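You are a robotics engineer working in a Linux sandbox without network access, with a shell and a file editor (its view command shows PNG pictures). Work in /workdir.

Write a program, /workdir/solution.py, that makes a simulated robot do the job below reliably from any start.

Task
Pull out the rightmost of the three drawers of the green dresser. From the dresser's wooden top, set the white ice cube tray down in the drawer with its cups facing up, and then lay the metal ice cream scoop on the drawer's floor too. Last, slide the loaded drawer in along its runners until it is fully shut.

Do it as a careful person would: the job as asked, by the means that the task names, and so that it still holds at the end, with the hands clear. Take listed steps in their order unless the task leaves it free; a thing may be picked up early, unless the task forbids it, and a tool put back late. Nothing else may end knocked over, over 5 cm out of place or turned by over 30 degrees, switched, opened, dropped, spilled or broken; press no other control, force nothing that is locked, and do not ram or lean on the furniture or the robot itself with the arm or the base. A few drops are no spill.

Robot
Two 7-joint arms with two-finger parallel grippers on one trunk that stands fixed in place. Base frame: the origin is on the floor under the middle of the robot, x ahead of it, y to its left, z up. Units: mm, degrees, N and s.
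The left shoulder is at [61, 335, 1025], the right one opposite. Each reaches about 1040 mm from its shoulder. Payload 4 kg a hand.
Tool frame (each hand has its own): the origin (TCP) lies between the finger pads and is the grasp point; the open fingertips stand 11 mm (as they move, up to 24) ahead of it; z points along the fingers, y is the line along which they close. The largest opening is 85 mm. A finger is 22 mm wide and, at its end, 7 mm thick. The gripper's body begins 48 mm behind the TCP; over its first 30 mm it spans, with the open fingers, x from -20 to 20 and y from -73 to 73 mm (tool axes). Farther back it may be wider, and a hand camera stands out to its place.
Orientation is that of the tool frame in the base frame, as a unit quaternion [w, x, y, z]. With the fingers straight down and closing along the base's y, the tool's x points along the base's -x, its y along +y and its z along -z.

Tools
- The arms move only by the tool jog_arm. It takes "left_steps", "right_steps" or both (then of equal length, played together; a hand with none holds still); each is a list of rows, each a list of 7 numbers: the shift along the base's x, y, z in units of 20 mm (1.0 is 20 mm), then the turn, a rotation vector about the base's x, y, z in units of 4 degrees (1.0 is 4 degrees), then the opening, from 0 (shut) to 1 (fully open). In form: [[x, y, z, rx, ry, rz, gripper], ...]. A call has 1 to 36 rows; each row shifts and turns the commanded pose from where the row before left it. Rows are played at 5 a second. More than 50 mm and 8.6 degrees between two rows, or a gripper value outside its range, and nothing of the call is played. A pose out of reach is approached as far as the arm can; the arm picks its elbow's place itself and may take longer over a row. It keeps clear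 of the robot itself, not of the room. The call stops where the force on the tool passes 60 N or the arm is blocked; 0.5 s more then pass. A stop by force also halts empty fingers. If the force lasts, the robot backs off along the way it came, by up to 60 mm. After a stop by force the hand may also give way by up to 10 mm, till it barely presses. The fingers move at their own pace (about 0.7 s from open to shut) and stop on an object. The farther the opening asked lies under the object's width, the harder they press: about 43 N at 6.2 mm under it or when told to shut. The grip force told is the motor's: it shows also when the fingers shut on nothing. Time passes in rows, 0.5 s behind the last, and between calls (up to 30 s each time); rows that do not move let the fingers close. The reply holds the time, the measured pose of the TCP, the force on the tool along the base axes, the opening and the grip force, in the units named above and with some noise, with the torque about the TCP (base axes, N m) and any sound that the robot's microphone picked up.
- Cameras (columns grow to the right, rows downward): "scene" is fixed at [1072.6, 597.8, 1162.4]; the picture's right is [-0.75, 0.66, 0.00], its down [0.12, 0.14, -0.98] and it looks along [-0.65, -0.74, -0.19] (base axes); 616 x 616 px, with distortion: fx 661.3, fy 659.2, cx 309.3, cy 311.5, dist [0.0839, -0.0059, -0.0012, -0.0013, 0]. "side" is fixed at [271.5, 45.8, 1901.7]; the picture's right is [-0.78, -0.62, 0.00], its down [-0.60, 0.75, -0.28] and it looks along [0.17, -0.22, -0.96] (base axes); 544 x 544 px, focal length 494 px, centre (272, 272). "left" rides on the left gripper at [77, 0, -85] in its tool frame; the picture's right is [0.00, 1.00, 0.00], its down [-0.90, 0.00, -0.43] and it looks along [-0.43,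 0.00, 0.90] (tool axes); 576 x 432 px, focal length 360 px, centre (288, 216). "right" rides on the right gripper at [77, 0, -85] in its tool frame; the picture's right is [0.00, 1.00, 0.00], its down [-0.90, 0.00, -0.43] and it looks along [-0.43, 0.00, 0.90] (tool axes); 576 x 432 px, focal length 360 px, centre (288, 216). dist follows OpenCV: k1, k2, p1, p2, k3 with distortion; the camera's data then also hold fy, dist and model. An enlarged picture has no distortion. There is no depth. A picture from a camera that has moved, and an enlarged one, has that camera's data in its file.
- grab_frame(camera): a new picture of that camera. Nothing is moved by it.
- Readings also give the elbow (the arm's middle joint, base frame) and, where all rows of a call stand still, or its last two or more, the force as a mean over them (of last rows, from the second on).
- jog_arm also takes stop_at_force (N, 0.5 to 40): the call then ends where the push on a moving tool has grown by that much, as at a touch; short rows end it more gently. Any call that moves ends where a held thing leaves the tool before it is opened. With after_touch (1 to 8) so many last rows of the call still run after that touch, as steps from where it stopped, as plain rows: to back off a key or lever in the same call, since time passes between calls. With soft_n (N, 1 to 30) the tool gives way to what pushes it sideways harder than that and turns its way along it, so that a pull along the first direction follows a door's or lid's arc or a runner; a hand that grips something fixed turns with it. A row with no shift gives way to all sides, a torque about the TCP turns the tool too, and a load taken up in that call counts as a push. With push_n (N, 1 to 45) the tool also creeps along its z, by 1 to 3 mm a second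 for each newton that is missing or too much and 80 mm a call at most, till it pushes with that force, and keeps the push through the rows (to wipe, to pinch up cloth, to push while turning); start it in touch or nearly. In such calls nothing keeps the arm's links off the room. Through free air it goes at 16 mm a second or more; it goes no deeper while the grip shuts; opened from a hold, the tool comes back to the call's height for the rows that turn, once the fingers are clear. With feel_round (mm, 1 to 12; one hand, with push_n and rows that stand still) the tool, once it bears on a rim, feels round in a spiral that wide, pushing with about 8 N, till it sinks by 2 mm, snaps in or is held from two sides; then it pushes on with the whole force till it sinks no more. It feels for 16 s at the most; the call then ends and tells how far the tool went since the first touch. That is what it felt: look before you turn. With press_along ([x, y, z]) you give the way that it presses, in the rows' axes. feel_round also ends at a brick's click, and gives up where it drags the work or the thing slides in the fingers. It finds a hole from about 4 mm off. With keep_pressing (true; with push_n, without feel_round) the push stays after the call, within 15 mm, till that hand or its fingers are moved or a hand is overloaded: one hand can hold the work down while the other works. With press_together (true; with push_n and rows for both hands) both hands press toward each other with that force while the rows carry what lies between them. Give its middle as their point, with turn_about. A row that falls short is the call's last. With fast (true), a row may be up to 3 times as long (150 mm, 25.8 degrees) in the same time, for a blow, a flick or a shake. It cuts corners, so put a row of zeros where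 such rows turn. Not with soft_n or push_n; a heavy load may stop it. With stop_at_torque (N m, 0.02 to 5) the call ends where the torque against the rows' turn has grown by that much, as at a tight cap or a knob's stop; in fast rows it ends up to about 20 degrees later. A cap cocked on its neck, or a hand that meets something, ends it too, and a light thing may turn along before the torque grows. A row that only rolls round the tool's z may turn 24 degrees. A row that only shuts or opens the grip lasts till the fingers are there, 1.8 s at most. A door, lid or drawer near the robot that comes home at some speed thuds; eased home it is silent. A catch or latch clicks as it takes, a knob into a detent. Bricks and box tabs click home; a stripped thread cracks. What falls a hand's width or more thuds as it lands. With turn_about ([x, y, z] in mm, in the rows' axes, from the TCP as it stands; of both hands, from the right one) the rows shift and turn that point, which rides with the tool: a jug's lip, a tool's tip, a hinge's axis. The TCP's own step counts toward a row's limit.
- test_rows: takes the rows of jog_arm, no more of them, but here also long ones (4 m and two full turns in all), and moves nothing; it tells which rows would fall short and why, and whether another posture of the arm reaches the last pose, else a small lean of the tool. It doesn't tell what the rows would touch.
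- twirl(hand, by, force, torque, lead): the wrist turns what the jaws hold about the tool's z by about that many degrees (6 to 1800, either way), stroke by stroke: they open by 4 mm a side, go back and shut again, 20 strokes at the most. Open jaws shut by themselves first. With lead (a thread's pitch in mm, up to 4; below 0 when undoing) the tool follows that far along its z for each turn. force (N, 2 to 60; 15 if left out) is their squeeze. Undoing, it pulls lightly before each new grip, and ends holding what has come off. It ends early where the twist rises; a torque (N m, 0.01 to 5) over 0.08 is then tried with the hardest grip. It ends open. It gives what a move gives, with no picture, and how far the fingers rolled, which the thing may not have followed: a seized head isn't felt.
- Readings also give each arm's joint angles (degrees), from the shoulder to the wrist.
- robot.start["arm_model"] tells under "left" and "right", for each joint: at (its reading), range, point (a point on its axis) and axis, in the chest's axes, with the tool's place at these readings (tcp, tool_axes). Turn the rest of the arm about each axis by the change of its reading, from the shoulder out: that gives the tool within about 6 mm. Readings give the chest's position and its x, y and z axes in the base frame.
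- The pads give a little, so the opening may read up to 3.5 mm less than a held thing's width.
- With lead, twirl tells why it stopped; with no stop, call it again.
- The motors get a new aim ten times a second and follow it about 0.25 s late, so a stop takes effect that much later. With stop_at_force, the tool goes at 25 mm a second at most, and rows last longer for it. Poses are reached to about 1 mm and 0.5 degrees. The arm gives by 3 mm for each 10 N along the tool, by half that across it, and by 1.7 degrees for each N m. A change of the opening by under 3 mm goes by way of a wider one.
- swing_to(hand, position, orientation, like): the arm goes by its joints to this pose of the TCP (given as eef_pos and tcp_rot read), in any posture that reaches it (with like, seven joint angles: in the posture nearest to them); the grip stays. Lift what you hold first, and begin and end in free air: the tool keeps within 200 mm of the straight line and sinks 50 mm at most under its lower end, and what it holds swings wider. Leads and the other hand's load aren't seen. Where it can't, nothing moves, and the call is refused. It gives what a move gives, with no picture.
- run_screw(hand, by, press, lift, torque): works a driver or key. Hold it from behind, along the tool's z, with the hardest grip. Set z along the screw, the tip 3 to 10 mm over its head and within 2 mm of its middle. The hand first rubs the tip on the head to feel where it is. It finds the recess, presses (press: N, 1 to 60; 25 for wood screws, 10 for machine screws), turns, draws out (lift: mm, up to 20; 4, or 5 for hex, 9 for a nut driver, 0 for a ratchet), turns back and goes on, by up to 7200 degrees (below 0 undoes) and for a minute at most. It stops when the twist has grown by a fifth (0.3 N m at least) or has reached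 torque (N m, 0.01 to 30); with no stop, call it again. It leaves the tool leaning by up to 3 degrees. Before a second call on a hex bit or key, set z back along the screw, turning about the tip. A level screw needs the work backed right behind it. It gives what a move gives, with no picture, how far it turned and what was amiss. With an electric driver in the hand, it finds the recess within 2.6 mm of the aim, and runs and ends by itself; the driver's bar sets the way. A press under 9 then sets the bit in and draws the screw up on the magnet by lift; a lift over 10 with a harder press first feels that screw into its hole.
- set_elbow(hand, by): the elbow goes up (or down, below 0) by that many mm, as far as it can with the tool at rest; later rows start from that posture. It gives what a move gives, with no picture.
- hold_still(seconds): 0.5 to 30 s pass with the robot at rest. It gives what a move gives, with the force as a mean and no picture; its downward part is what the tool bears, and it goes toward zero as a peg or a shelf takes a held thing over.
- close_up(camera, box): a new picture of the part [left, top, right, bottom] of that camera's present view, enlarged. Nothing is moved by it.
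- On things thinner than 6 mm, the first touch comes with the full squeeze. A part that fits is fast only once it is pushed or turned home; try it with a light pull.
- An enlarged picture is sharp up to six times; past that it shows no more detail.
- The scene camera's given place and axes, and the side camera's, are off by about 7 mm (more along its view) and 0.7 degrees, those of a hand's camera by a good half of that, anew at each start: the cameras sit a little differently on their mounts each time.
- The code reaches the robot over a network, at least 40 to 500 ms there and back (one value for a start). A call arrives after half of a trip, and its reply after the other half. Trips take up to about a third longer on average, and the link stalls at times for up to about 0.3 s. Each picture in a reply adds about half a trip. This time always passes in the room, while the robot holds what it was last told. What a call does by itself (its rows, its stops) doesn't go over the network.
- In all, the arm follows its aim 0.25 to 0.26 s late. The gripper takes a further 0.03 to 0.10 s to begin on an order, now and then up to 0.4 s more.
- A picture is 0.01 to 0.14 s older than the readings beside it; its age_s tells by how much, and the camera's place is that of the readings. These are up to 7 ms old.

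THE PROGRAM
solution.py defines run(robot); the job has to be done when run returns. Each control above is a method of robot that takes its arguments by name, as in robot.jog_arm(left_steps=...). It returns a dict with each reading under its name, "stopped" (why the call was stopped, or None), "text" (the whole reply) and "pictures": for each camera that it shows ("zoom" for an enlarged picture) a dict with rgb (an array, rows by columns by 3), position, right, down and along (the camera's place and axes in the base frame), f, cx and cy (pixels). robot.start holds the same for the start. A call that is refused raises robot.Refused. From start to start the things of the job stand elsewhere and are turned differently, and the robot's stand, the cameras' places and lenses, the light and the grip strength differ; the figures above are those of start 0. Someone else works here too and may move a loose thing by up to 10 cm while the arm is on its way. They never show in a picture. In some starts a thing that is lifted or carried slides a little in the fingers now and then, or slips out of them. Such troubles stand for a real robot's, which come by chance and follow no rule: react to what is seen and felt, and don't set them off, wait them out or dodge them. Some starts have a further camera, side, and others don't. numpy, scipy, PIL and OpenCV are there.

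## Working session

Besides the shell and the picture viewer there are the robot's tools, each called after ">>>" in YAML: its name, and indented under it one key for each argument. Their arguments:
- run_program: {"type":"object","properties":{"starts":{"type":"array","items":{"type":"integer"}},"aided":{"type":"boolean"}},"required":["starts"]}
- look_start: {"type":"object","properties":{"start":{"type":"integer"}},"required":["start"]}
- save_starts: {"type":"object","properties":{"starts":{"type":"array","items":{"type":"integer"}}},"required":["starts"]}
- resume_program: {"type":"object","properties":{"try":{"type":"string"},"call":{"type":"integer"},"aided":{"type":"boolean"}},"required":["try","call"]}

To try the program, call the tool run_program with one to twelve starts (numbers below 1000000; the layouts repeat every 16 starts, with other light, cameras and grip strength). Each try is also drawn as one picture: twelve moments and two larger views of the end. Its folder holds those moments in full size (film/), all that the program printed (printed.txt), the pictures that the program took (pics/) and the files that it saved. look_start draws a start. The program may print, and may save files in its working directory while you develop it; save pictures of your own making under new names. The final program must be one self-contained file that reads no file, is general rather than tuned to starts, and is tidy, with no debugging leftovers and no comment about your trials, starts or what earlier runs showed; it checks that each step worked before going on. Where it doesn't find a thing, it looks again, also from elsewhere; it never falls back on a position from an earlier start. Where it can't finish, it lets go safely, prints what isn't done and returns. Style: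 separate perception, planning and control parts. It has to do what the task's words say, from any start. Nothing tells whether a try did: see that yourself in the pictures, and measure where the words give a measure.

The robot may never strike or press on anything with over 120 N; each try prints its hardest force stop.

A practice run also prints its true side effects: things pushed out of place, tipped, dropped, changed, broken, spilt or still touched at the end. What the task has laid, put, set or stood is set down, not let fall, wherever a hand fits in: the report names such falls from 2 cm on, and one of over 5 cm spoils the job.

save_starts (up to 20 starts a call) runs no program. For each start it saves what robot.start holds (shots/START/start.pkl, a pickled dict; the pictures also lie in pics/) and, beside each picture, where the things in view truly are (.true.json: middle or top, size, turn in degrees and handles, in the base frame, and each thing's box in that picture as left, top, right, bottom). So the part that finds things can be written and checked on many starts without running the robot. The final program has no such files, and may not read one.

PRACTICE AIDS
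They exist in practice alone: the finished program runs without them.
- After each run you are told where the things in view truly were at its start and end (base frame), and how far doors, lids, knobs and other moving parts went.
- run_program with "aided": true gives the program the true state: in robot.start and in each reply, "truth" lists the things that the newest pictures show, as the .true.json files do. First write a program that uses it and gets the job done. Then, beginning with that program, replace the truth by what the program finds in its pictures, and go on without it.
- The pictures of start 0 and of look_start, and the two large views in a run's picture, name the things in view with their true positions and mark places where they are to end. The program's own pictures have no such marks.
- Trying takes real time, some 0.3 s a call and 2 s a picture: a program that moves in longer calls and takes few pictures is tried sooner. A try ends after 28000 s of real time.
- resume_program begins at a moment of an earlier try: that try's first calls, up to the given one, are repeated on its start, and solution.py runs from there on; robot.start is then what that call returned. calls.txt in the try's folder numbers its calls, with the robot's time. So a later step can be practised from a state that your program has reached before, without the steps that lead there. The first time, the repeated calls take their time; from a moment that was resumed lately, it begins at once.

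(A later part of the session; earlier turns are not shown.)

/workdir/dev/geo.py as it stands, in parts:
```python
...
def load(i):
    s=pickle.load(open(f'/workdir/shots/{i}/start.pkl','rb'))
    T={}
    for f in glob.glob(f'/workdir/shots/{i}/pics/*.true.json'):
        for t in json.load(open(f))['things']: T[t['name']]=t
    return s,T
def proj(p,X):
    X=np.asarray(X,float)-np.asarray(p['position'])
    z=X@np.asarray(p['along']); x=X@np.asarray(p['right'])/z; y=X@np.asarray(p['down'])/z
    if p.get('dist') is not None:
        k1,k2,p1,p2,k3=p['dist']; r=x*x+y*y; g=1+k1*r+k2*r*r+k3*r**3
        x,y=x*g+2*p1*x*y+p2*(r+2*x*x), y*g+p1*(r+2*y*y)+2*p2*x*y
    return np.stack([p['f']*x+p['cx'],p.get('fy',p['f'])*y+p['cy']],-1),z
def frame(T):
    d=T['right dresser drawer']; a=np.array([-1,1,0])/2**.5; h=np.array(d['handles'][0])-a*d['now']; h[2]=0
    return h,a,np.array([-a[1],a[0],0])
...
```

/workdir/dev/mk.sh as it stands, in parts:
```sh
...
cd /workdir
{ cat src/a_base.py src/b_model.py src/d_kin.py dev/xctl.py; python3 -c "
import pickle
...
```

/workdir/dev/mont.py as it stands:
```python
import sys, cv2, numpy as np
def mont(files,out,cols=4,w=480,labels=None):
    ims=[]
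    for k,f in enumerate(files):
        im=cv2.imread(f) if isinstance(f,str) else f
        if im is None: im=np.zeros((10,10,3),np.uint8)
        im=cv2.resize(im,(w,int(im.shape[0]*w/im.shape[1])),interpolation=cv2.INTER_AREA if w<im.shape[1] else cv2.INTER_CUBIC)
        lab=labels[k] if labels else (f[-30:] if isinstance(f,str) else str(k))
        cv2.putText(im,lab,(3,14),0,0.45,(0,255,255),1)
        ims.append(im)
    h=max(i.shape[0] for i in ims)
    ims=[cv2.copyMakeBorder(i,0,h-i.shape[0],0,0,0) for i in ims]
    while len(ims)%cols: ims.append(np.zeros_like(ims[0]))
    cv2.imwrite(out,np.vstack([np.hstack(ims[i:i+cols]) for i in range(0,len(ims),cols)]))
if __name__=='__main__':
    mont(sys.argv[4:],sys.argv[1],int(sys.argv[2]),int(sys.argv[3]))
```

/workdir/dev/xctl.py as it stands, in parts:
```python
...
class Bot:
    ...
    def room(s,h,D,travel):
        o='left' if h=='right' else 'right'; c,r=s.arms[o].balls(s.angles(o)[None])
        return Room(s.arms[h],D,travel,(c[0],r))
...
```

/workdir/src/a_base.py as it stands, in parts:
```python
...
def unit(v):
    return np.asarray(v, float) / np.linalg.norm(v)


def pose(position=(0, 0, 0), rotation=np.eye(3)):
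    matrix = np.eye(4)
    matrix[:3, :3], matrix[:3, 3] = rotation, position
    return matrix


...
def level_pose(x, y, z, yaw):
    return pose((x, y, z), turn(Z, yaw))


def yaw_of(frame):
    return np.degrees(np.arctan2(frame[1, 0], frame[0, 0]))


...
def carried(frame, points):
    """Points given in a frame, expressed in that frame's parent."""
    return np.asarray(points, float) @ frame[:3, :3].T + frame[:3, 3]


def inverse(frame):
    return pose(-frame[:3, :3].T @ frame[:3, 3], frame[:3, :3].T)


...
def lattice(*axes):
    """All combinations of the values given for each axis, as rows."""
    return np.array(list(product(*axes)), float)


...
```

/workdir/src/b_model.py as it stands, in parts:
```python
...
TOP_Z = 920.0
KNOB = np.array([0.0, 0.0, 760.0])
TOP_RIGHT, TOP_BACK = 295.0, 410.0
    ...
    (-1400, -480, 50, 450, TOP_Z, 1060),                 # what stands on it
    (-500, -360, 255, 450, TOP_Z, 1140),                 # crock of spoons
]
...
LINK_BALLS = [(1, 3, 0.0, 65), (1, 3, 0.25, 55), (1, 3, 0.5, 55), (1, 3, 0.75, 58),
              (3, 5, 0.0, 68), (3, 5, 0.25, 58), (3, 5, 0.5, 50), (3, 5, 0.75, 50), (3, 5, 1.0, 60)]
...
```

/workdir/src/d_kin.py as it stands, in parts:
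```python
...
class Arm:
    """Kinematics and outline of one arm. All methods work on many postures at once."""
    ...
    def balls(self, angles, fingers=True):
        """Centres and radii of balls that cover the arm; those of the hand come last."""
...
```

```bash
cd /workdir; python3 - <<'E'
s=open('src/b_model.py').read()
s=s.replace("KNOB = np.array([0.0, 0.0, 760.0])","KNOB, KNOB_RADII = np.array([0.0, 0.0, 760.0]), np.array([22.5, 12.0, 22.5])")
s=s.replace("(-500, -360, 255, 450, TOP_Z, 1140),","(-500, -365, 265, 450, TOP_Z, 1160),")
s+='''
# The tray's frame lies in the middle of its underside, x along its length.
TRAY_LENGTH, TRAY_WIDTH, TRAY_HEIGHT = 270.0, 105.0, 32.0
CUP_PITCH, CUP_SIZE = np.array([34.5, 43.0]), np.array([28.0, 36.5])

# The scoop's frame lies under its middle, x towards the bowl. Its shape is a chain of balls (x, z, radius).
SCOOP_HANDLE = np.array([(-84, 12, 11), (-70, 12.5, 12), (-55, 13, 13), (-40, 13, 13), (-25, 13, 13),
                         (-10, 14, 11.5), (5, 15, 9.5), (20, 16, 8.5), (35, 17, 8.5)], float)
SCOOP_BOWL = np.array([71.0, 24.0, 24.0])

# Edges of an open finger that the hand camera sees, in the tool's frame with y counted from the pad.
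FINGER_EDGES = [((11, 1.5, -22), (11, 1.5, 2)), ((11, 6.7, -20), (11, 6.7, -4)),
                ((7, 2.5, -25.7), (7, 5.7, -25.7)), ((11, 2.5, -25.7), (11, 5.7, -25.7)),
                ((10, 2, 9.75), (10, 7, 9.75)), ((-5, 0, 11.6), (5, 0, 11.6)),
                ((-10.75, 0, -18), (-10.75, 0, 2)), ((8, 0, -25.7), (-6, 0, -25.7))]
FULL_OPENING = 85.0


def finger_reach(opening):
    """How far the fingertips stand ahead of the TCP."""
    return min(24.0, np.sqrt(57.0 ** 2 - (opening / 2 - 5) ** 2) - 32.0)

'''
open('src/b_model.py','w').write(s)
E
cat > src/c_see.py <<'E'

# ================================================================================================
# Perception
# ================================================================================================

REDNESS, WARMTH = np.array([1.0, -1.0, 0.0]), np.array([1.0, 0.0, -1.0])     # mixes of log r, g, b


class View:
    """A picture in log colours, its camera, and which pixels the robot itself hides."""

    def __init__(self, picture, mount=np.eye(4)):
        axes = np.column_stack([picture["right"], picture["down"], picture["along"]])
        self.camera = pose(picture["position"], Rotation.from_matrix(axes).as_matrix()) @ mount
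        self.focal = np.array([picture["f"], picture.get("fy") or picture["f"]])
        self.centre = np.array([picture["cx"], picture["cy"]]) - 0.5
        self.distortion = picture.get("dist")
        self.colours = np.log(np.asarray(picture["rgb"], np.float32)[..., :3] + 10)
        self.hidden = np.zeros(self.colours.shape[:2], np.uint8)

    def pixels(self, points):
        """Where points of the base frame appear; far outside the picture if they are not ahead."""
        local = carried(inverse(self.camera), points)
        flat = local[..., :2] / np.maximum(local[..., 2:], 1e-3)
        if self.distortion is not None:
            k1, k2, p1, p2, k3 = self.distortion
            r = np.minimum((flat ** 2).sum(-1, keepdims=True), 1)
            flat = (flat * (1 + k1 * r + k2 * r ** 2 + k3 * r ** 3 + 2 * (flat @ [p2, p1])[..., None])
                    + r * [p2, p1])
        return np.clip(flat * self.focal + self.centre, -9000, 9000)

    def hide_balls(self, centres, radii):
        depths = carried(inverse(self.camera), centres)[:, 2]
        for pixel, radius, depth in zip(self.pixels(centres), radii, depths):
            if depth > radius:
                cv2.circle(self.hidden, tuple(pixel.astype(int).tolist()), int(self.focal[0] * radius / depth), 1, -1)

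    def hide_fingers(self, tool, opening):
        inner, tip = opening / 2 - 1, finger_reach(opening) + 1
        pad = np.vstack([lattice((-12, 12), (inner, inner + 9), (tip, tip - 38)),
                         lattice((-9, 9), [inner + 17], (tip - 10, tip - 38))])
        linkage = np.vstack([lattice((-14, 16), (inner + 2, inner + 28), [tip - 32]), lattice((-20, 20), (8, 75), [-62])])
        for side, part in product((1, -1), (pad, linkage)):
            outline = cv2.convexHull(self.pixels(carried(tool, part * [1, side, 1])).astype(np.int32))
            cv2.fillConvexPoly(self.hidden, outline, 1)

    def colours_at(self, pixels, blur=0.7):
        """Colours at these pixels; NaN where the picture doesn't show the room."""
        image = cv2.GaussianBlur(self.colours, (0, 0), blur)
        image[self.hidden > 0] = np.nan
        flat = np.float32(pixels).reshape(-1, 2)
        rows = np.resize(flat, (len(flat) // 1024 + 1, 1024, 2))
        found = cv2.remap(image, rows, None, cv2.INTER_LINEAR, borderValue=(np.nan,) * 3)
        return found.reshape(-1, 3)[:len(flat)].reshape(*pixels.shape[:-1], 3)

    def edge_normals(self, points, tangents):
        along = self.pixels(points + 0.5 * tangents) - self.pixels(points)
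        return along[..., ::-1] * [1, -1] / np.maximum(np.linalg.norm(along, axis=-1, keepdims=True), 1e-9)

    def edge_strengths(self, pixels, normals, reach, mix=None):
        """How much the colour changes across these edges: in any way, or by how much one mix falls."""
        near, far = self.colours_at(np.stack([pixels - reach * normals, pixels + reach * normals]), 0.3 + reach / 2.5)
        return np.linalg.norm(near - far, axis=-1) if mix is None else (near - far) @ mix

    def unblocked(self, points, dresser, boxes):
        """Which points (dresser's frame) have none of the boxes between them and the camera."""
        ray = carried(inverse(dresser), self.camera[:3, 3]) - points
        ray[ray == 0] = 1e-9
        free = np.ones(points.shape[:-1], bool)
        for box in np.asarray(boxes, float):
            a, b = (box[0::2] - points) / ray, (box[1::2] - points) / ray
            free &= np.minimum(a, b).max(-1).clip(0.002) >= np.maximum(a, b).min(-1).clip(max=1)
        return free


def edge_points(edges, count):
    """Points spread along straight edges, and the edges' directions there."""
    starts, ends = np.moveaxis(np.array(edges, float), 1, 0)
    points = starts[:, None] + ((np.arange(count) + 0.5) / count)[:, None] * (ends - starts)[:, None]
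    return points.reshape(-1, 3), np.repeat([unit(d) for d in ends - starts], count, 0)


def placed(points, spots):
    """The points as they lie for each of many level placements (rows of x, y, yaw)."""
    cos, sin = np.cos(np.radians(spots[:, 2:])), np.sin(np.radians(spots[:, 2:]))
    x, y, z = np.transpose(points)
    return np.stack([spots[:, :1] + cos * x - sin * y, spots[:, 1:2] + sin * x + cos * y, z + 0 * cos], -1)


def best_near(score, centre, spans, count=7):
    """The best of a lattice of values round the centre."""
    candidates = centre + lattice(*[np.linspace(-span, span, count) for span in spans])
    return candidates[np.argmax(score(candidates))]


def nudge(change):
    """The small rigid motion given by three shifts and a rotation vector."""
    return pose(change[:3], Rotation.from_rotvec(change[3:], degrees=True).as_matrix())


def fit_edges(sights, frame, doubt, reaches, mix=None):
    """Move a frame so that the edges fixed in it fall on edges of the pictures.

    sights holds (view, points, tangents); doubt says how far each of the frame's six freedoms may be off;
    reaches are the widths of the search in pixels, round by round. Also gives the share of edge points met.
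    """
    change, met = np.zeros(6), 0.0

    def misses(scaled):
        moved = frame @ nudge(scaled * doubt)
        return np.concatenate([((view.pixels(carried(moved, points)) - targets) * normals).sum(1) * weights
                               for view, points, targets, normals, weights in matches] + [0.5 * scaled])

    for reach in reaches:
        moved, matches, offsets = frame @ nudge(change * doubt), [], []
        for view, points, tangents in sights:
            pixels = view.pixels(carried(moved, points))
            normals = view.edge_normals(carried(moved, points), tangents @ moved[:3, :3].T)
            steps = np.linspace(-reach, reach, 41)
            strengths = view.edge_strengths(pixels + steps[:, None, None] * normals, normals, 1.2, mix)
            seen = np.isfinite(strengths).all(0)
            strengths, pixels, normals = strengths[:, seen], pixels[seen], normals[seen]
            best = (strengths * (1 - 0.3 * (steps[:, None] / reach) ** 2)).argmax(0)
            weights = np.clip(strengths.max(0) / 0.15, 0, 1) * (best % 40 > 0)
            matches.append((view, points[seen], pixels + steps[best, None] * normals, normals, weights))
            offsets.append(np.where(weights > 0.3, np.abs(steps[best]), np.inf))
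        offsets = np.concatenate(offsets)
        met = np.sum(offsets < 1.2) / max(len(offsets), 20)
        change = least_squares(misses, change, loss="cauchy", f_scale=reach / 4).x
    return frame @ nudge(change * doubt), met


def calibrate_camera(picture, tool, opening):
    """How a hand camera really sits, told by where it sees its open fingers; None if they aren't made out."""
    view = View(picture)
    points, tangents = edge_points(FINGER_EDGES, 6)
    points = np.vstack([(points + opening / 2 * Y) * [1, side, 1] for side in (1, -1)])
    tangents = np.vstack([tangents * [1, side, 1] for side in (1, -1)])
    to_camera = inverse(view.camera) @ tool
    points, tangents = carried(to_camera, points), tangents @ to_camera[:3, :3].T
    normals = view.edge_normals(carried(view.camera, points), tangents @ view.camera[:3, :3].T)
    shift = np.zeros(3)
    for span, count, reach in ((14, 15, 4), (3, 7, 2)):
        def score(shifts):
            pixels = view.pixels(carried(view.camera, points + shifts[:, None]))
            return np.nan_to_num(view.edge_strengths(pixels, normals, reach)).clip(max=0.8).mean(1)
        shift = best_near(score, shift, [span] * 3, count)
    seen, met = fit_edges([(view, points, tangents)], view.camera @ pose(shift), [4, 4, 4, 0.4, 0.4, 0.4], (4, 3, 3))
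    return inverse(seen) @ view.camera if met > 0.75 else None


def locate_dresser(views):
    """The dresser's frame, roughly: its red top and knob against the green paint and the floor."""
    along, deep = np.linspace(-400, 260, 16), np.linspace(30, 210, 6)
    ring = np.radians(np.arange(0, 360, 45))
    red = np.vstack([lattice(along, [25], [TOP_Z]), lattice([TOP_RIGHT - 25], deep, [TOP_Z]), [KNOB] * len(ring)])
    pale = np.vstack([lattice(along, [-20], [TOP_Z - 50]), lattice([TOP_RIGHT + 30], deep, [TOP_Z]),
                      KNOB + 55 * np.column_stack([np.cos(ring), 0 * ring, np.sin(ring)])])
    weights = np.r_[np.ones(len(along)), np.full(len(deep), 1.5), np.full(len(ring), 0.7)]

    def score(spots):
        total = 0
        for view in views:
            colours = view.colours_at(view.pixels(placed(np.vstack([red, pale]), spots)), 3.0) @ REDNESS
            total = total + np.nan_to_num(colours[:, :len(red)] - colours[:, len(red):]).clip(-0.3, 0.45) @ weights
        return total

    spots = lattice(np.arange(250, 900, 20), np.arange(-600, 400, 20), np.arange(-165, -14, 5))
    spot = spots[np.argmax(np.concatenate([score(part) for part in np.array_split(spots, 10)]))]
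    spot = best_near(score, spot, (24, 24, 5), 9)
    return level_pose(*spot[:2], 0, spot[2])


def refine_dresser(views, dresser):
    """The dresser's frame from the front and right edges of its top, and how well each of them was met."""
    front = edge_points([((TOP_RIGHT - 15, 1, TOP_Z - 4), (-400, 1, TOP_Z - 4))], 60)
    right = edge_points([((TOP_RIGHT, 215, TOP_Z), (TOP_RIGHT, 15, TOP_Z))], 30)
    both = [np.vstack(part) for part in zip(front, right)]
    dresser, _ = fit_edges([(view, *both) for view in views], dresser, [30, 30, 0, 0, 0, 4], (24, 12, 5), REDNESS)
    return dresser, [fit_edges([(view, *edge) for view in views], dresser, np.zeros(6), [3], REDNESS)[1]
                     for edge in (front, right)]

E
cat > dev/lib.py <<'E'
import sys,os,time,pickle,json,glob; sys.path.insert(0,'/workdir/dev')
from geo import load,frame,loadpic
from mont import mont
exec(''.join(open(f'/workdir/src/{n}.py').read() for n in ('a_base','b_model','c_see','d_kin')))
np.set_printoptions(precision=1,suppress=True,linewidth=200)
STARTS=sorted(map(int,os.listdir('/workdir/shots')))
def toolof(s,h):
    q=s[h+'_tcp_rot']; return pose(s[h+'_eef_pos'],Rotation.from_quat([*q[1:],q[0]]).as_matrix())
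def mkview(s,c,pic,arms,mount=np.eye(4)):
    v=View(pic,mount)
    for h in ('left','right'):
        cs,r=arms[h].balls(np.array([s[h+'_joint angles']])); n=len(LINK_BALLS)-1 if h==c else None
        v.hide_balls(cs[0,:n],r[:n])
    if c in arms: v.hide_fingers(toolof(s,c),s[c+'_gripper_width'])
    return v
def shown(v):
    im=(np.exp(v.colours)-10).clip(0,255).astype('u1')[...,::-1].copy(); im[v.hidden>0,0]=255; return im
def dots(im,v,P,col=(0,255,255),s=1):
    for u in v.pixels(P): cv2.circle(im,(int((u[0]+.5)*s),int((u[1]+.5)*s)),1,col,-1)
E
cat > dev/t9.py <<'E'
from lib import *
out=[]
for i in STARTS:
    s,T=load(i); h,a,u=frame(T); D=level_pose(h[0],h[1],0,-135); arms={h:Arm(s,h) for h in ('left','right')}
    t=time.time()
    M={h:calibrate_camera(s['pictures'][h],toolof(s,h),s[h+'_gripper_width']) for h in arms}
    if any(m is None for m in M.values()): print(i,'calib fail'); continue
    V={c:mkview(s,c,s['pictures'][c],arms,M.get(c,np.eye(4))) for c in ('left','right','scene')}
    t1=time.time(); d=locate_dresser(list(V.values())); t2=time.time()
    e=inverse(D)@d; d2,met=refine_dresser([V['left'],V['right']],d); e2=inverse(D)@d2
    out.append([*e[:2,3],yaw_of(e),*e2[:2,3],yaw_of(e2),*met])
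    if np.abs(e2[:2,3]).max()>8 or min(met)<.5 or np.abs(e[:2,3]).max()>25: print(i,np.array(out[-1]),round(t1-t,1),round(t2-t1,1))
out=np.array(out); print(out.mean(0),out.std(0),np.abs(out).max(0),out.min(0))
E
time python3 dev/t9.py
```

```text
0 [11.3 -1.4 -0.   8.2 -5.7  1.8  0.4  0.5] 0.4 3.0
1 [ 5.7  4.2  5.   5.6 -4.7  1.4  0.3  0.5] 0.4 2.5
2 [2.8 5.7 3.7 4.  0.8 1.  0.4 0.7] 0.4 3.1
3 [-8.5 -4.2  3.7  8.3 -4.3  2.5  0.3  0.2] 0.4 2.7
4 [-4.2  4.2 -0.   6.5 -0.   1.8  0.2  0.5] 0.3 2.3
5 [ 0.  -1.4 -1.3  5.2 -3.3  1.2  0.4  0.6] 0.3 2.2
6 [ 0.7 -3.5  3.7  7.6 -6.1  2.1  0.3  0.3] 0.4 2.2
7 [-1.4 17.  -1.3  6.5 -2.6  2.   0.3  0.4] 0.3 2.5
8 [ 0.7 -3.5  1.2  7.1 -4.7  1.9  0.4  0.4] 0.3 2.4
9 [-5.7 -1.4 -0.   5.5 -6.5  1.2  0.4  0.7] 0.3 2.2
10 [ 7.1 -1.4  5.   6.9 -0.3  2.   0.2  0.5] 0.3 2.1
11 [-2.1  0.7  5.   9.5 -7.2  2.4  0.3  0.3] 0.3 2.2
12 [ -14.1    1.4    1.2 -108.7   -7.6    2.5    0.4    0. ] 0.3 2.4
13 [ 2.1 14.8  2.5  7.2 -5.4  1.9  0.3  0.3] 0.3 2.0
14 [ 9.9 -7.1  1.2  5.4 -7.2  1.4  0.4  0.6] 0.4 2.1
15 [ 9.2 -7.8  2.5  7.6 -5.9  2.   0.3  0.4] 0.3 2.1
16 [-9.9  2.8 -1.3  8.9 -1.2  1.5  0.3  0.7] 0.3 2.2
17 [ 9.9  0.   5.   6.  -3.9  1.3  0.4  0.6] 0.3 2.3
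18 [-7.1  4.2  3.7  6.1 -0.3  1.7  0.3  0.7] 0.4 2.2
19 [ 9.9 -5.7  5.   8.4 -3.8  2.   0.2  0.4] 0.3 2.1
20 [-4.2  4.2 -0.   6.7  0.5  1.8  0.2  0.5] 0.3 2.1
21 [ 9.9  0.   5.   7.3 -1.8  1.8  0.2  0.4] 0.3 2.2
22 [ 6.4  2.1 -0.   9.  -6.5  2.   0.4  0.4] 0.3 2.1
23 [ 2.8 21.2 -3.7  5.6 -5.2  1.2  0.4  0.7] 0.3 2.0
24 [ 9.2 -3.5 -0.   7.8 -7.2  1.7  0.4  0.5] 0.3 2.0
25 [-14.1  -1.4   2.5   5.4  -4.7   1.1   0.4   0.7] 0.3 2.4
26 [ 4.2 12.7  3.7  6.5 -3.1  1.4  0.3  0.5] 0.4 2.1
27 [ 9.2  0.7 -0.   8.8 -6.9  2.2  0.3  0.4] 0.3 1.9
28 [-5.7  1.4  3.7  6.4 -1.9  1.1  0.4  0.6] 0.3 2.5
29 [ 4.9  0.7  3.7 10.6 -1.4  3.1  0.3  0.3] 0.3 2.1
30 [ 1.4 -7.1  2.5  6.3 -7.3  1.9  0.3  0.3] 0.4 2.1
31 [-6.4 -3.5  3.7  6.5 -6.8  1.2  0.4  0.9] 0.4 2.5
32 [ 7.1  2.8  3.7  7.8 -3.2  1.9  0.3  0.4] 0.3 2.0
33 [-7.1  0.   3.7  5.7 -5.3  1.7  0.3  0.4] 0.3 2.0
34 [11.3 -5.7 -0.   8.7 -0.7  2.3  0.3  0.3] 0.3 2.1
35 [ 8.5 -4.2  1.2  6.2 -5.6  1.2  0.3  0.6] 0.3 2.1
1004 [-14.1  -7.1   1.2 -19.6  -2.4   1.7   0.2   0. ] 0.3 2.1
1006 [12.   3.5 -3.7  7.2 -3.4  1.1  0.4  0.9] 0.3 2.0
1007 [17.7  0.7 -0.   6.7 -8.6  1.5  0.4  0.5] 0.3 2.0
1008 [ 2.8 -9.9  2.5  8.4 -1.5  1.8  0.2  0.4] 0.3 2.0
1009 [ 5.7  4.2  3.7  6.2 -6.1  1.8  0.4  0.4] 0.4 2.5
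1010 calib fail
1011 [ 4.2  0.   5.   8.3 -3.6  2.   0.3  0.3] 0.3 2.1
1012 [ 11.3  -5.7   3.7   2.9 -12.3   0.1   0.5   1. ] 0.4 2.1
1013 [ 5.7 -4.2  1.2  7.4 -2.5  2.1  0.2  0.4] 0.3 1.9
1014 [-3.5  9.2 -2.5  7.4 -7.9  1.6  0.3  0.5] 0.3 2.0
1015 [ 2.8 -7.1  1.2  5.8 -1.3  1.1  0.4  0.7] 0.3 2.0
1016 [13.4  0.7  3.7  6.9 -5.   2.1  0.3  0.3] 0.3 2.0
1017 [-5.7 -1.4  3.7  7.2 -5.6  1.4  0.4  0.6] 0.3 2.0
1018 [-7.1  4.2  5.   5.7 -1.5  1.7  0.3  0.5] 0.3 2.9
500001 [ 9.9  0.   3.7  7.6 -2.   1.8  0.3  0.4] 0.5 3.1
500002 [-7.1 -4.2 -0.   4.7 -3.3  1.2  0.3  0.5] 0.3 2.2
500003 [-12.7   0.    2.5 -14.3  -5.6   2.3   0.3   0. ] 0.3 2.2
500004 [ 2.8 -5.7  2.5  5.8  1.2  1.1  0.3  0.6] 0.3 2.1
[ 1.9  0.1  2.   3.8 -4.   1.6  0.3  0.5] [ 7.8  6.1  2.3 16.   2.8  0.6  0.1  0.2] [ 17.7  21.2   5.  108.7  12.3   3.1   0.7   1. ] [ -14.1   -9.9   -3.7 -108.7  -12.3    0.     0.2    0. ]
real	2m28.582s
user	2m19.975s
sys	0m19.804s
```

```bash
cd /workdir && ls && ls src dev runs && cat src/a_base.py src/b_model.py
```

```text
dev
pics
runs
shots
solution.py
src
start0
dev:
cal.pkl
geo.py
kin0.py
lib.py
m_left.png
m_right.png
m_scene.png
m_side.png
mk.sh
mont.py
o.png
summ.py
t1.py
t2.py
t3.py
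t4.py
t5.py
t6.py
t7.py
t8.py
t9.py
x1.py
x2.py
x3.py
x4.py
x5.py
xctl.py
xlib.py

runs:
002_start0
003_start0
004_start0
005_start0
006_start0
007_start0

src:
a_base.py
b_model.py
c_see.py
d_kin.py
"""Put the ice cube tray and the ice cream scoop away in the dresser's right drawer.

Units are mm, degrees and N. Poses are 4 x 4 matrices. The dresser's frame has its origin on the
floor under the top's front edge, at the right drawer's knob: x runs to the right along the front,
y into the dresser and z up.

Parts: geometry, models, perception, planning, control, the job.
"""
from collections import namedtuple
from itertools import product

import cv2
import numpy as np
from scipy.optimize import least_squares, minimize
from scipy.spatial.transform import Rotation

# ================================================================================================
# Geometry
# ================================================================================================

X, Y, Z = np.eye(3)


def unit(v):
    return np.asarray(v, float) / np.linalg.norm(v)


def pose(position=(0, 0, 0), rotation=np.eye(3)):
    matrix = np.eye(4)
    matrix[:3, :3], matrix[:3, 3] = rotation, position
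    return matrix


def turn(axis, degrees):
    return Rotation.from_rotvec(unit(axis) * degrees, degrees=True).as_matrix()


def level_pose(x, y, z, yaw):
    return pose((x, y, z), turn(Z, yaw))


def yaw_of(frame):
    return np.degrees(np.arctan2(frame[1, 0], frame[0, 0]))


def wrapped(angle, period=360):
    return (angle + period / 2) % period - period / 2


def carried(frame, points):
    """Points given in a frame, expressed in that frame's parent."""
    return np.asarray(points, float) @ frame[:3, :3].T + frame[:3, 3]


def inverse(frame):
    return pose(-frame[:3, :3].T @ frame[:3, 3], frame[:3, :3].T)


def shifted(frame, offset):
    return pose(frame[:3, 3] + offset, frame[:3, :3])


def backed(tool, distance):
    """The tool's pose drawn back along its fingers."""
    return shifted(tool, -distance * tool[:3, 2])


def tool_pose(position, pointing, closing):
    z = unit(pointing)
    y = unit(closing - (closing @ z) * z)
    return pose(position, np.column_stack([np.cross(y, z), y, z]))


def difference(a, b):
    """Shift and rotation vector that lead from pose a to pose b."""
    spin = Rotation.from_matrix(b[:3, :3] @ a[:3, :3].T).as_rotvec(degrees=True)
    return b[:3, 3] - a[:3, 3], spin


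def between(a, b, count):
    """Poses in equal steps from a (left out) to b."""
    shift, spin = difference(a, b)
    share = np.arange(1, count + 1)[:, None] / count
    steps = np.tile(np.eye(4), (count, 1, 1))
    steps[:, :3, :3] = Rotation.from_rotvec(share * spin, degrees=True).as_matrix() @ a[:3, :3]
    steps[:, :3, 3] = a[:3, 3] + share * shift
    return steps


def lattice(*axes):
    """All combinations of the values given for each axis, as rows."""
    return np.array(list(product(*axes)), float)


class Trouble(Exception):
    """A step could not be done."""


# ================================================================================================
# Models: sizes of the furniture, the things and the robot
# ================================================================================================

TOP_Z = 920.0
KNOB, KNOB_RADII = np.array([0.0, 0.0, 760.0]), np.array([22.5, 12.0, 22.5])
TOP_RIGHT, TOP_BACK = 295.0, 410.0
PANEL_HALF, PANEL_FACE, PANEL_BACK, PANEL_LOW, PANEL_HIGH = 224.0, 30.0, 48.0, 660.0, 862.0    # the drawer's front
DRAWER_HALF, DRAWER_FRONT, DRAWER_BACK, DRAWER_FLOOR, DRAWER_RIM = 205.0, 58.0, 368.0, 688.0, 816.0   # its inside
DRAWER_TRAVEL = 280.0

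DRESSER_BOXES = [
    (-1400, TOP_RIGHT, 0, 450, 890, TOP_Z),              # top
    (-1400, 280, PANEL_FACE, 450, PANEL_HIGH - 15, 890),  # body: above, below and beside the drawer
    (-1400, 280, PANEL_FACE, 450, 0, PANEL_LOW),
    (-1400, -DRAWER_HALF, PANEL_FACE, 450, 0, 890),
    (DRAWER_HALF, 280, PANEL_FACE, 450, 0, 890),
    (-1400, 1500, TOP_BACK, 900, 0, 2500),               # back and wall
    (-1400, 290, 245, 450, 1230, 2500),                  # shelves
    (260, 292, 230, 450, TOP_Z, 2500),                   # side panel
    (-1400, -450, 35, 450, TOP_Z, 940),                  # cutting board
    (-1400, -480, 50, 450, TOP_Z, 1060),                 # what stands on it
    (-500, -365, 265, 450, TOP_Z, 1160),                 # crock of spoons
]
STAND_FRONT = 170.0
STAND_BOXES = [
    (-80, STAND_FRONT, -460, 460, 0, 740),               # bench
    (-75, -15, -30, 30, 740, 1700),                      # mast
    (-80, 100, -90, 90, 1440, 1700),                     # head
    (10, 110, 280, 380, 740, 1070),                      # feet of the arms
    (10, 110, -380, -280, 740, 1070),
    (-900, -250, -1200, 1200, 0, 2500),                  # the unseen room behind
]


def drawer_boxes(travel):
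    face, front = PANEL_FACE - travel, DRAWER_FRONT - travel
    return [(-PANEL_HALF, PANEL_HALF, face, PANEL_BACK - travel, PANEL_LOW, PANEL_HIGH),
            (-DRAWER_HALF, DRAWER_HALF, face, front, PANEL_LOW, DRAWER_RIM),
            (-DRAWER_HALF - 12, -DRAWER_HALF, face, DRAWER_BACK, PANEL_LOW, DRAWER_RIM),
            (DRAWER_HALF, DRAWER_HALF + 12, face, DRAWER_BACK, PANEL_LOW, DRAWER_RIM),
            (-DRAWER_HALF, DRAWER_HALF, face, DRAWER_BACK, PANEL_LOW, DRAWER_FLOOR)]


# Balls that cover an arm: (joint, next joint, share of the way, radius), and (x, y, z, radius) on the tool.
LINK_BALLS = [(1, 3, 0.0, 65), (1, 3, 0.25, 55), (1, 3, 0.5, 55), (1, 3, 0.75, 58),
              (3, 5, 0.0, 68), (3, 5, 0.25, 58), (3, 5, 0.5, 50), (3, 5, 0.75, 50), (3, 5, 1.0, 60)]
HAND_BALLS = np.array([(0, 0, -255, 48), (0, 0, -205, 44), (0, 0, -160, 44), (0, 0, -115, 42), (0, 0, -80, 30),
                       (0, 46, -68, 24), (0, -46, -68, 24), (77, 0, -92, 22), (-45, 0, -103, 22),
                       (57, 26, -152, 24), (57, -26, -152, 24)], float)
FINGER_BALLS = np.array([(0, side * y, z, radius) for side in (-1, 1)
                         for y, z, radius in ((52, -32, 20), (44, 0, 16), (12, 8, 18))], float)
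LEAST_GAP, ROUTE_GAP, SELF_GAP, LEAST_SLACK = 6.0, 45.0, 10.0, 5.0


# The tray's frame lies in the middle of its underside, x along its length.
TRAY_LENGTH, TRAY_WIDTH, TRAY_HEIGHT = 270.0, 105.0, 32.0
CUP_PITCH, CUP_SIZE = np.array([34.5, 43.0]), np.array([28.0, 36.5])

# The scoop's frame lies under its middle, x towards the bowl. Its shape is a chain of balls (x, z, radius).
SCOOP_HANDLE = np.array([(-84, 12, 11), (-70, 12.5, 12), (-55, 13, 13), (-40, 13, 13), (-25, 13, 13),
                         (-10, 14, 11.5), (5, 15, 9.5), (20, 16, 8.5), (35, 17, 8.5)], float)
SCOOP_BOWL = np.array([71.0, 24.0, 24.0])

# Edges of an open finger that the hand camera sees, in the tool's frame with y counted from the pad.
FINGER_EDGES = [((11, 1.5, -22), (11, 1.5, 2)), ((11, 6.7, -20), (11, 6.7, -4)),
                ((7, 2.5, -25.7), (7, 5.7, -25.7)), ((11, 2.5, -25.7), (11, 5.7, -25.7)),
                ((10, 2, 9.75), (10, 7, 9.75)), ((-5, 0, 11.6), (5, 0, 11.6)),
                ((-10.75, 0, -18), (-10.75, 0, 2)), ((8, 0, -25.7), (-6, 0, -25.7))]
FULL_OPENING = 85.0


def finger_reach(opening):
    """How far the fingertips stand ahead of the TCP."""
    return min(24.0, np.sqrt(57.0 ** 2 - (opening / 2 - 5) ** 2) - 32.0)
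```

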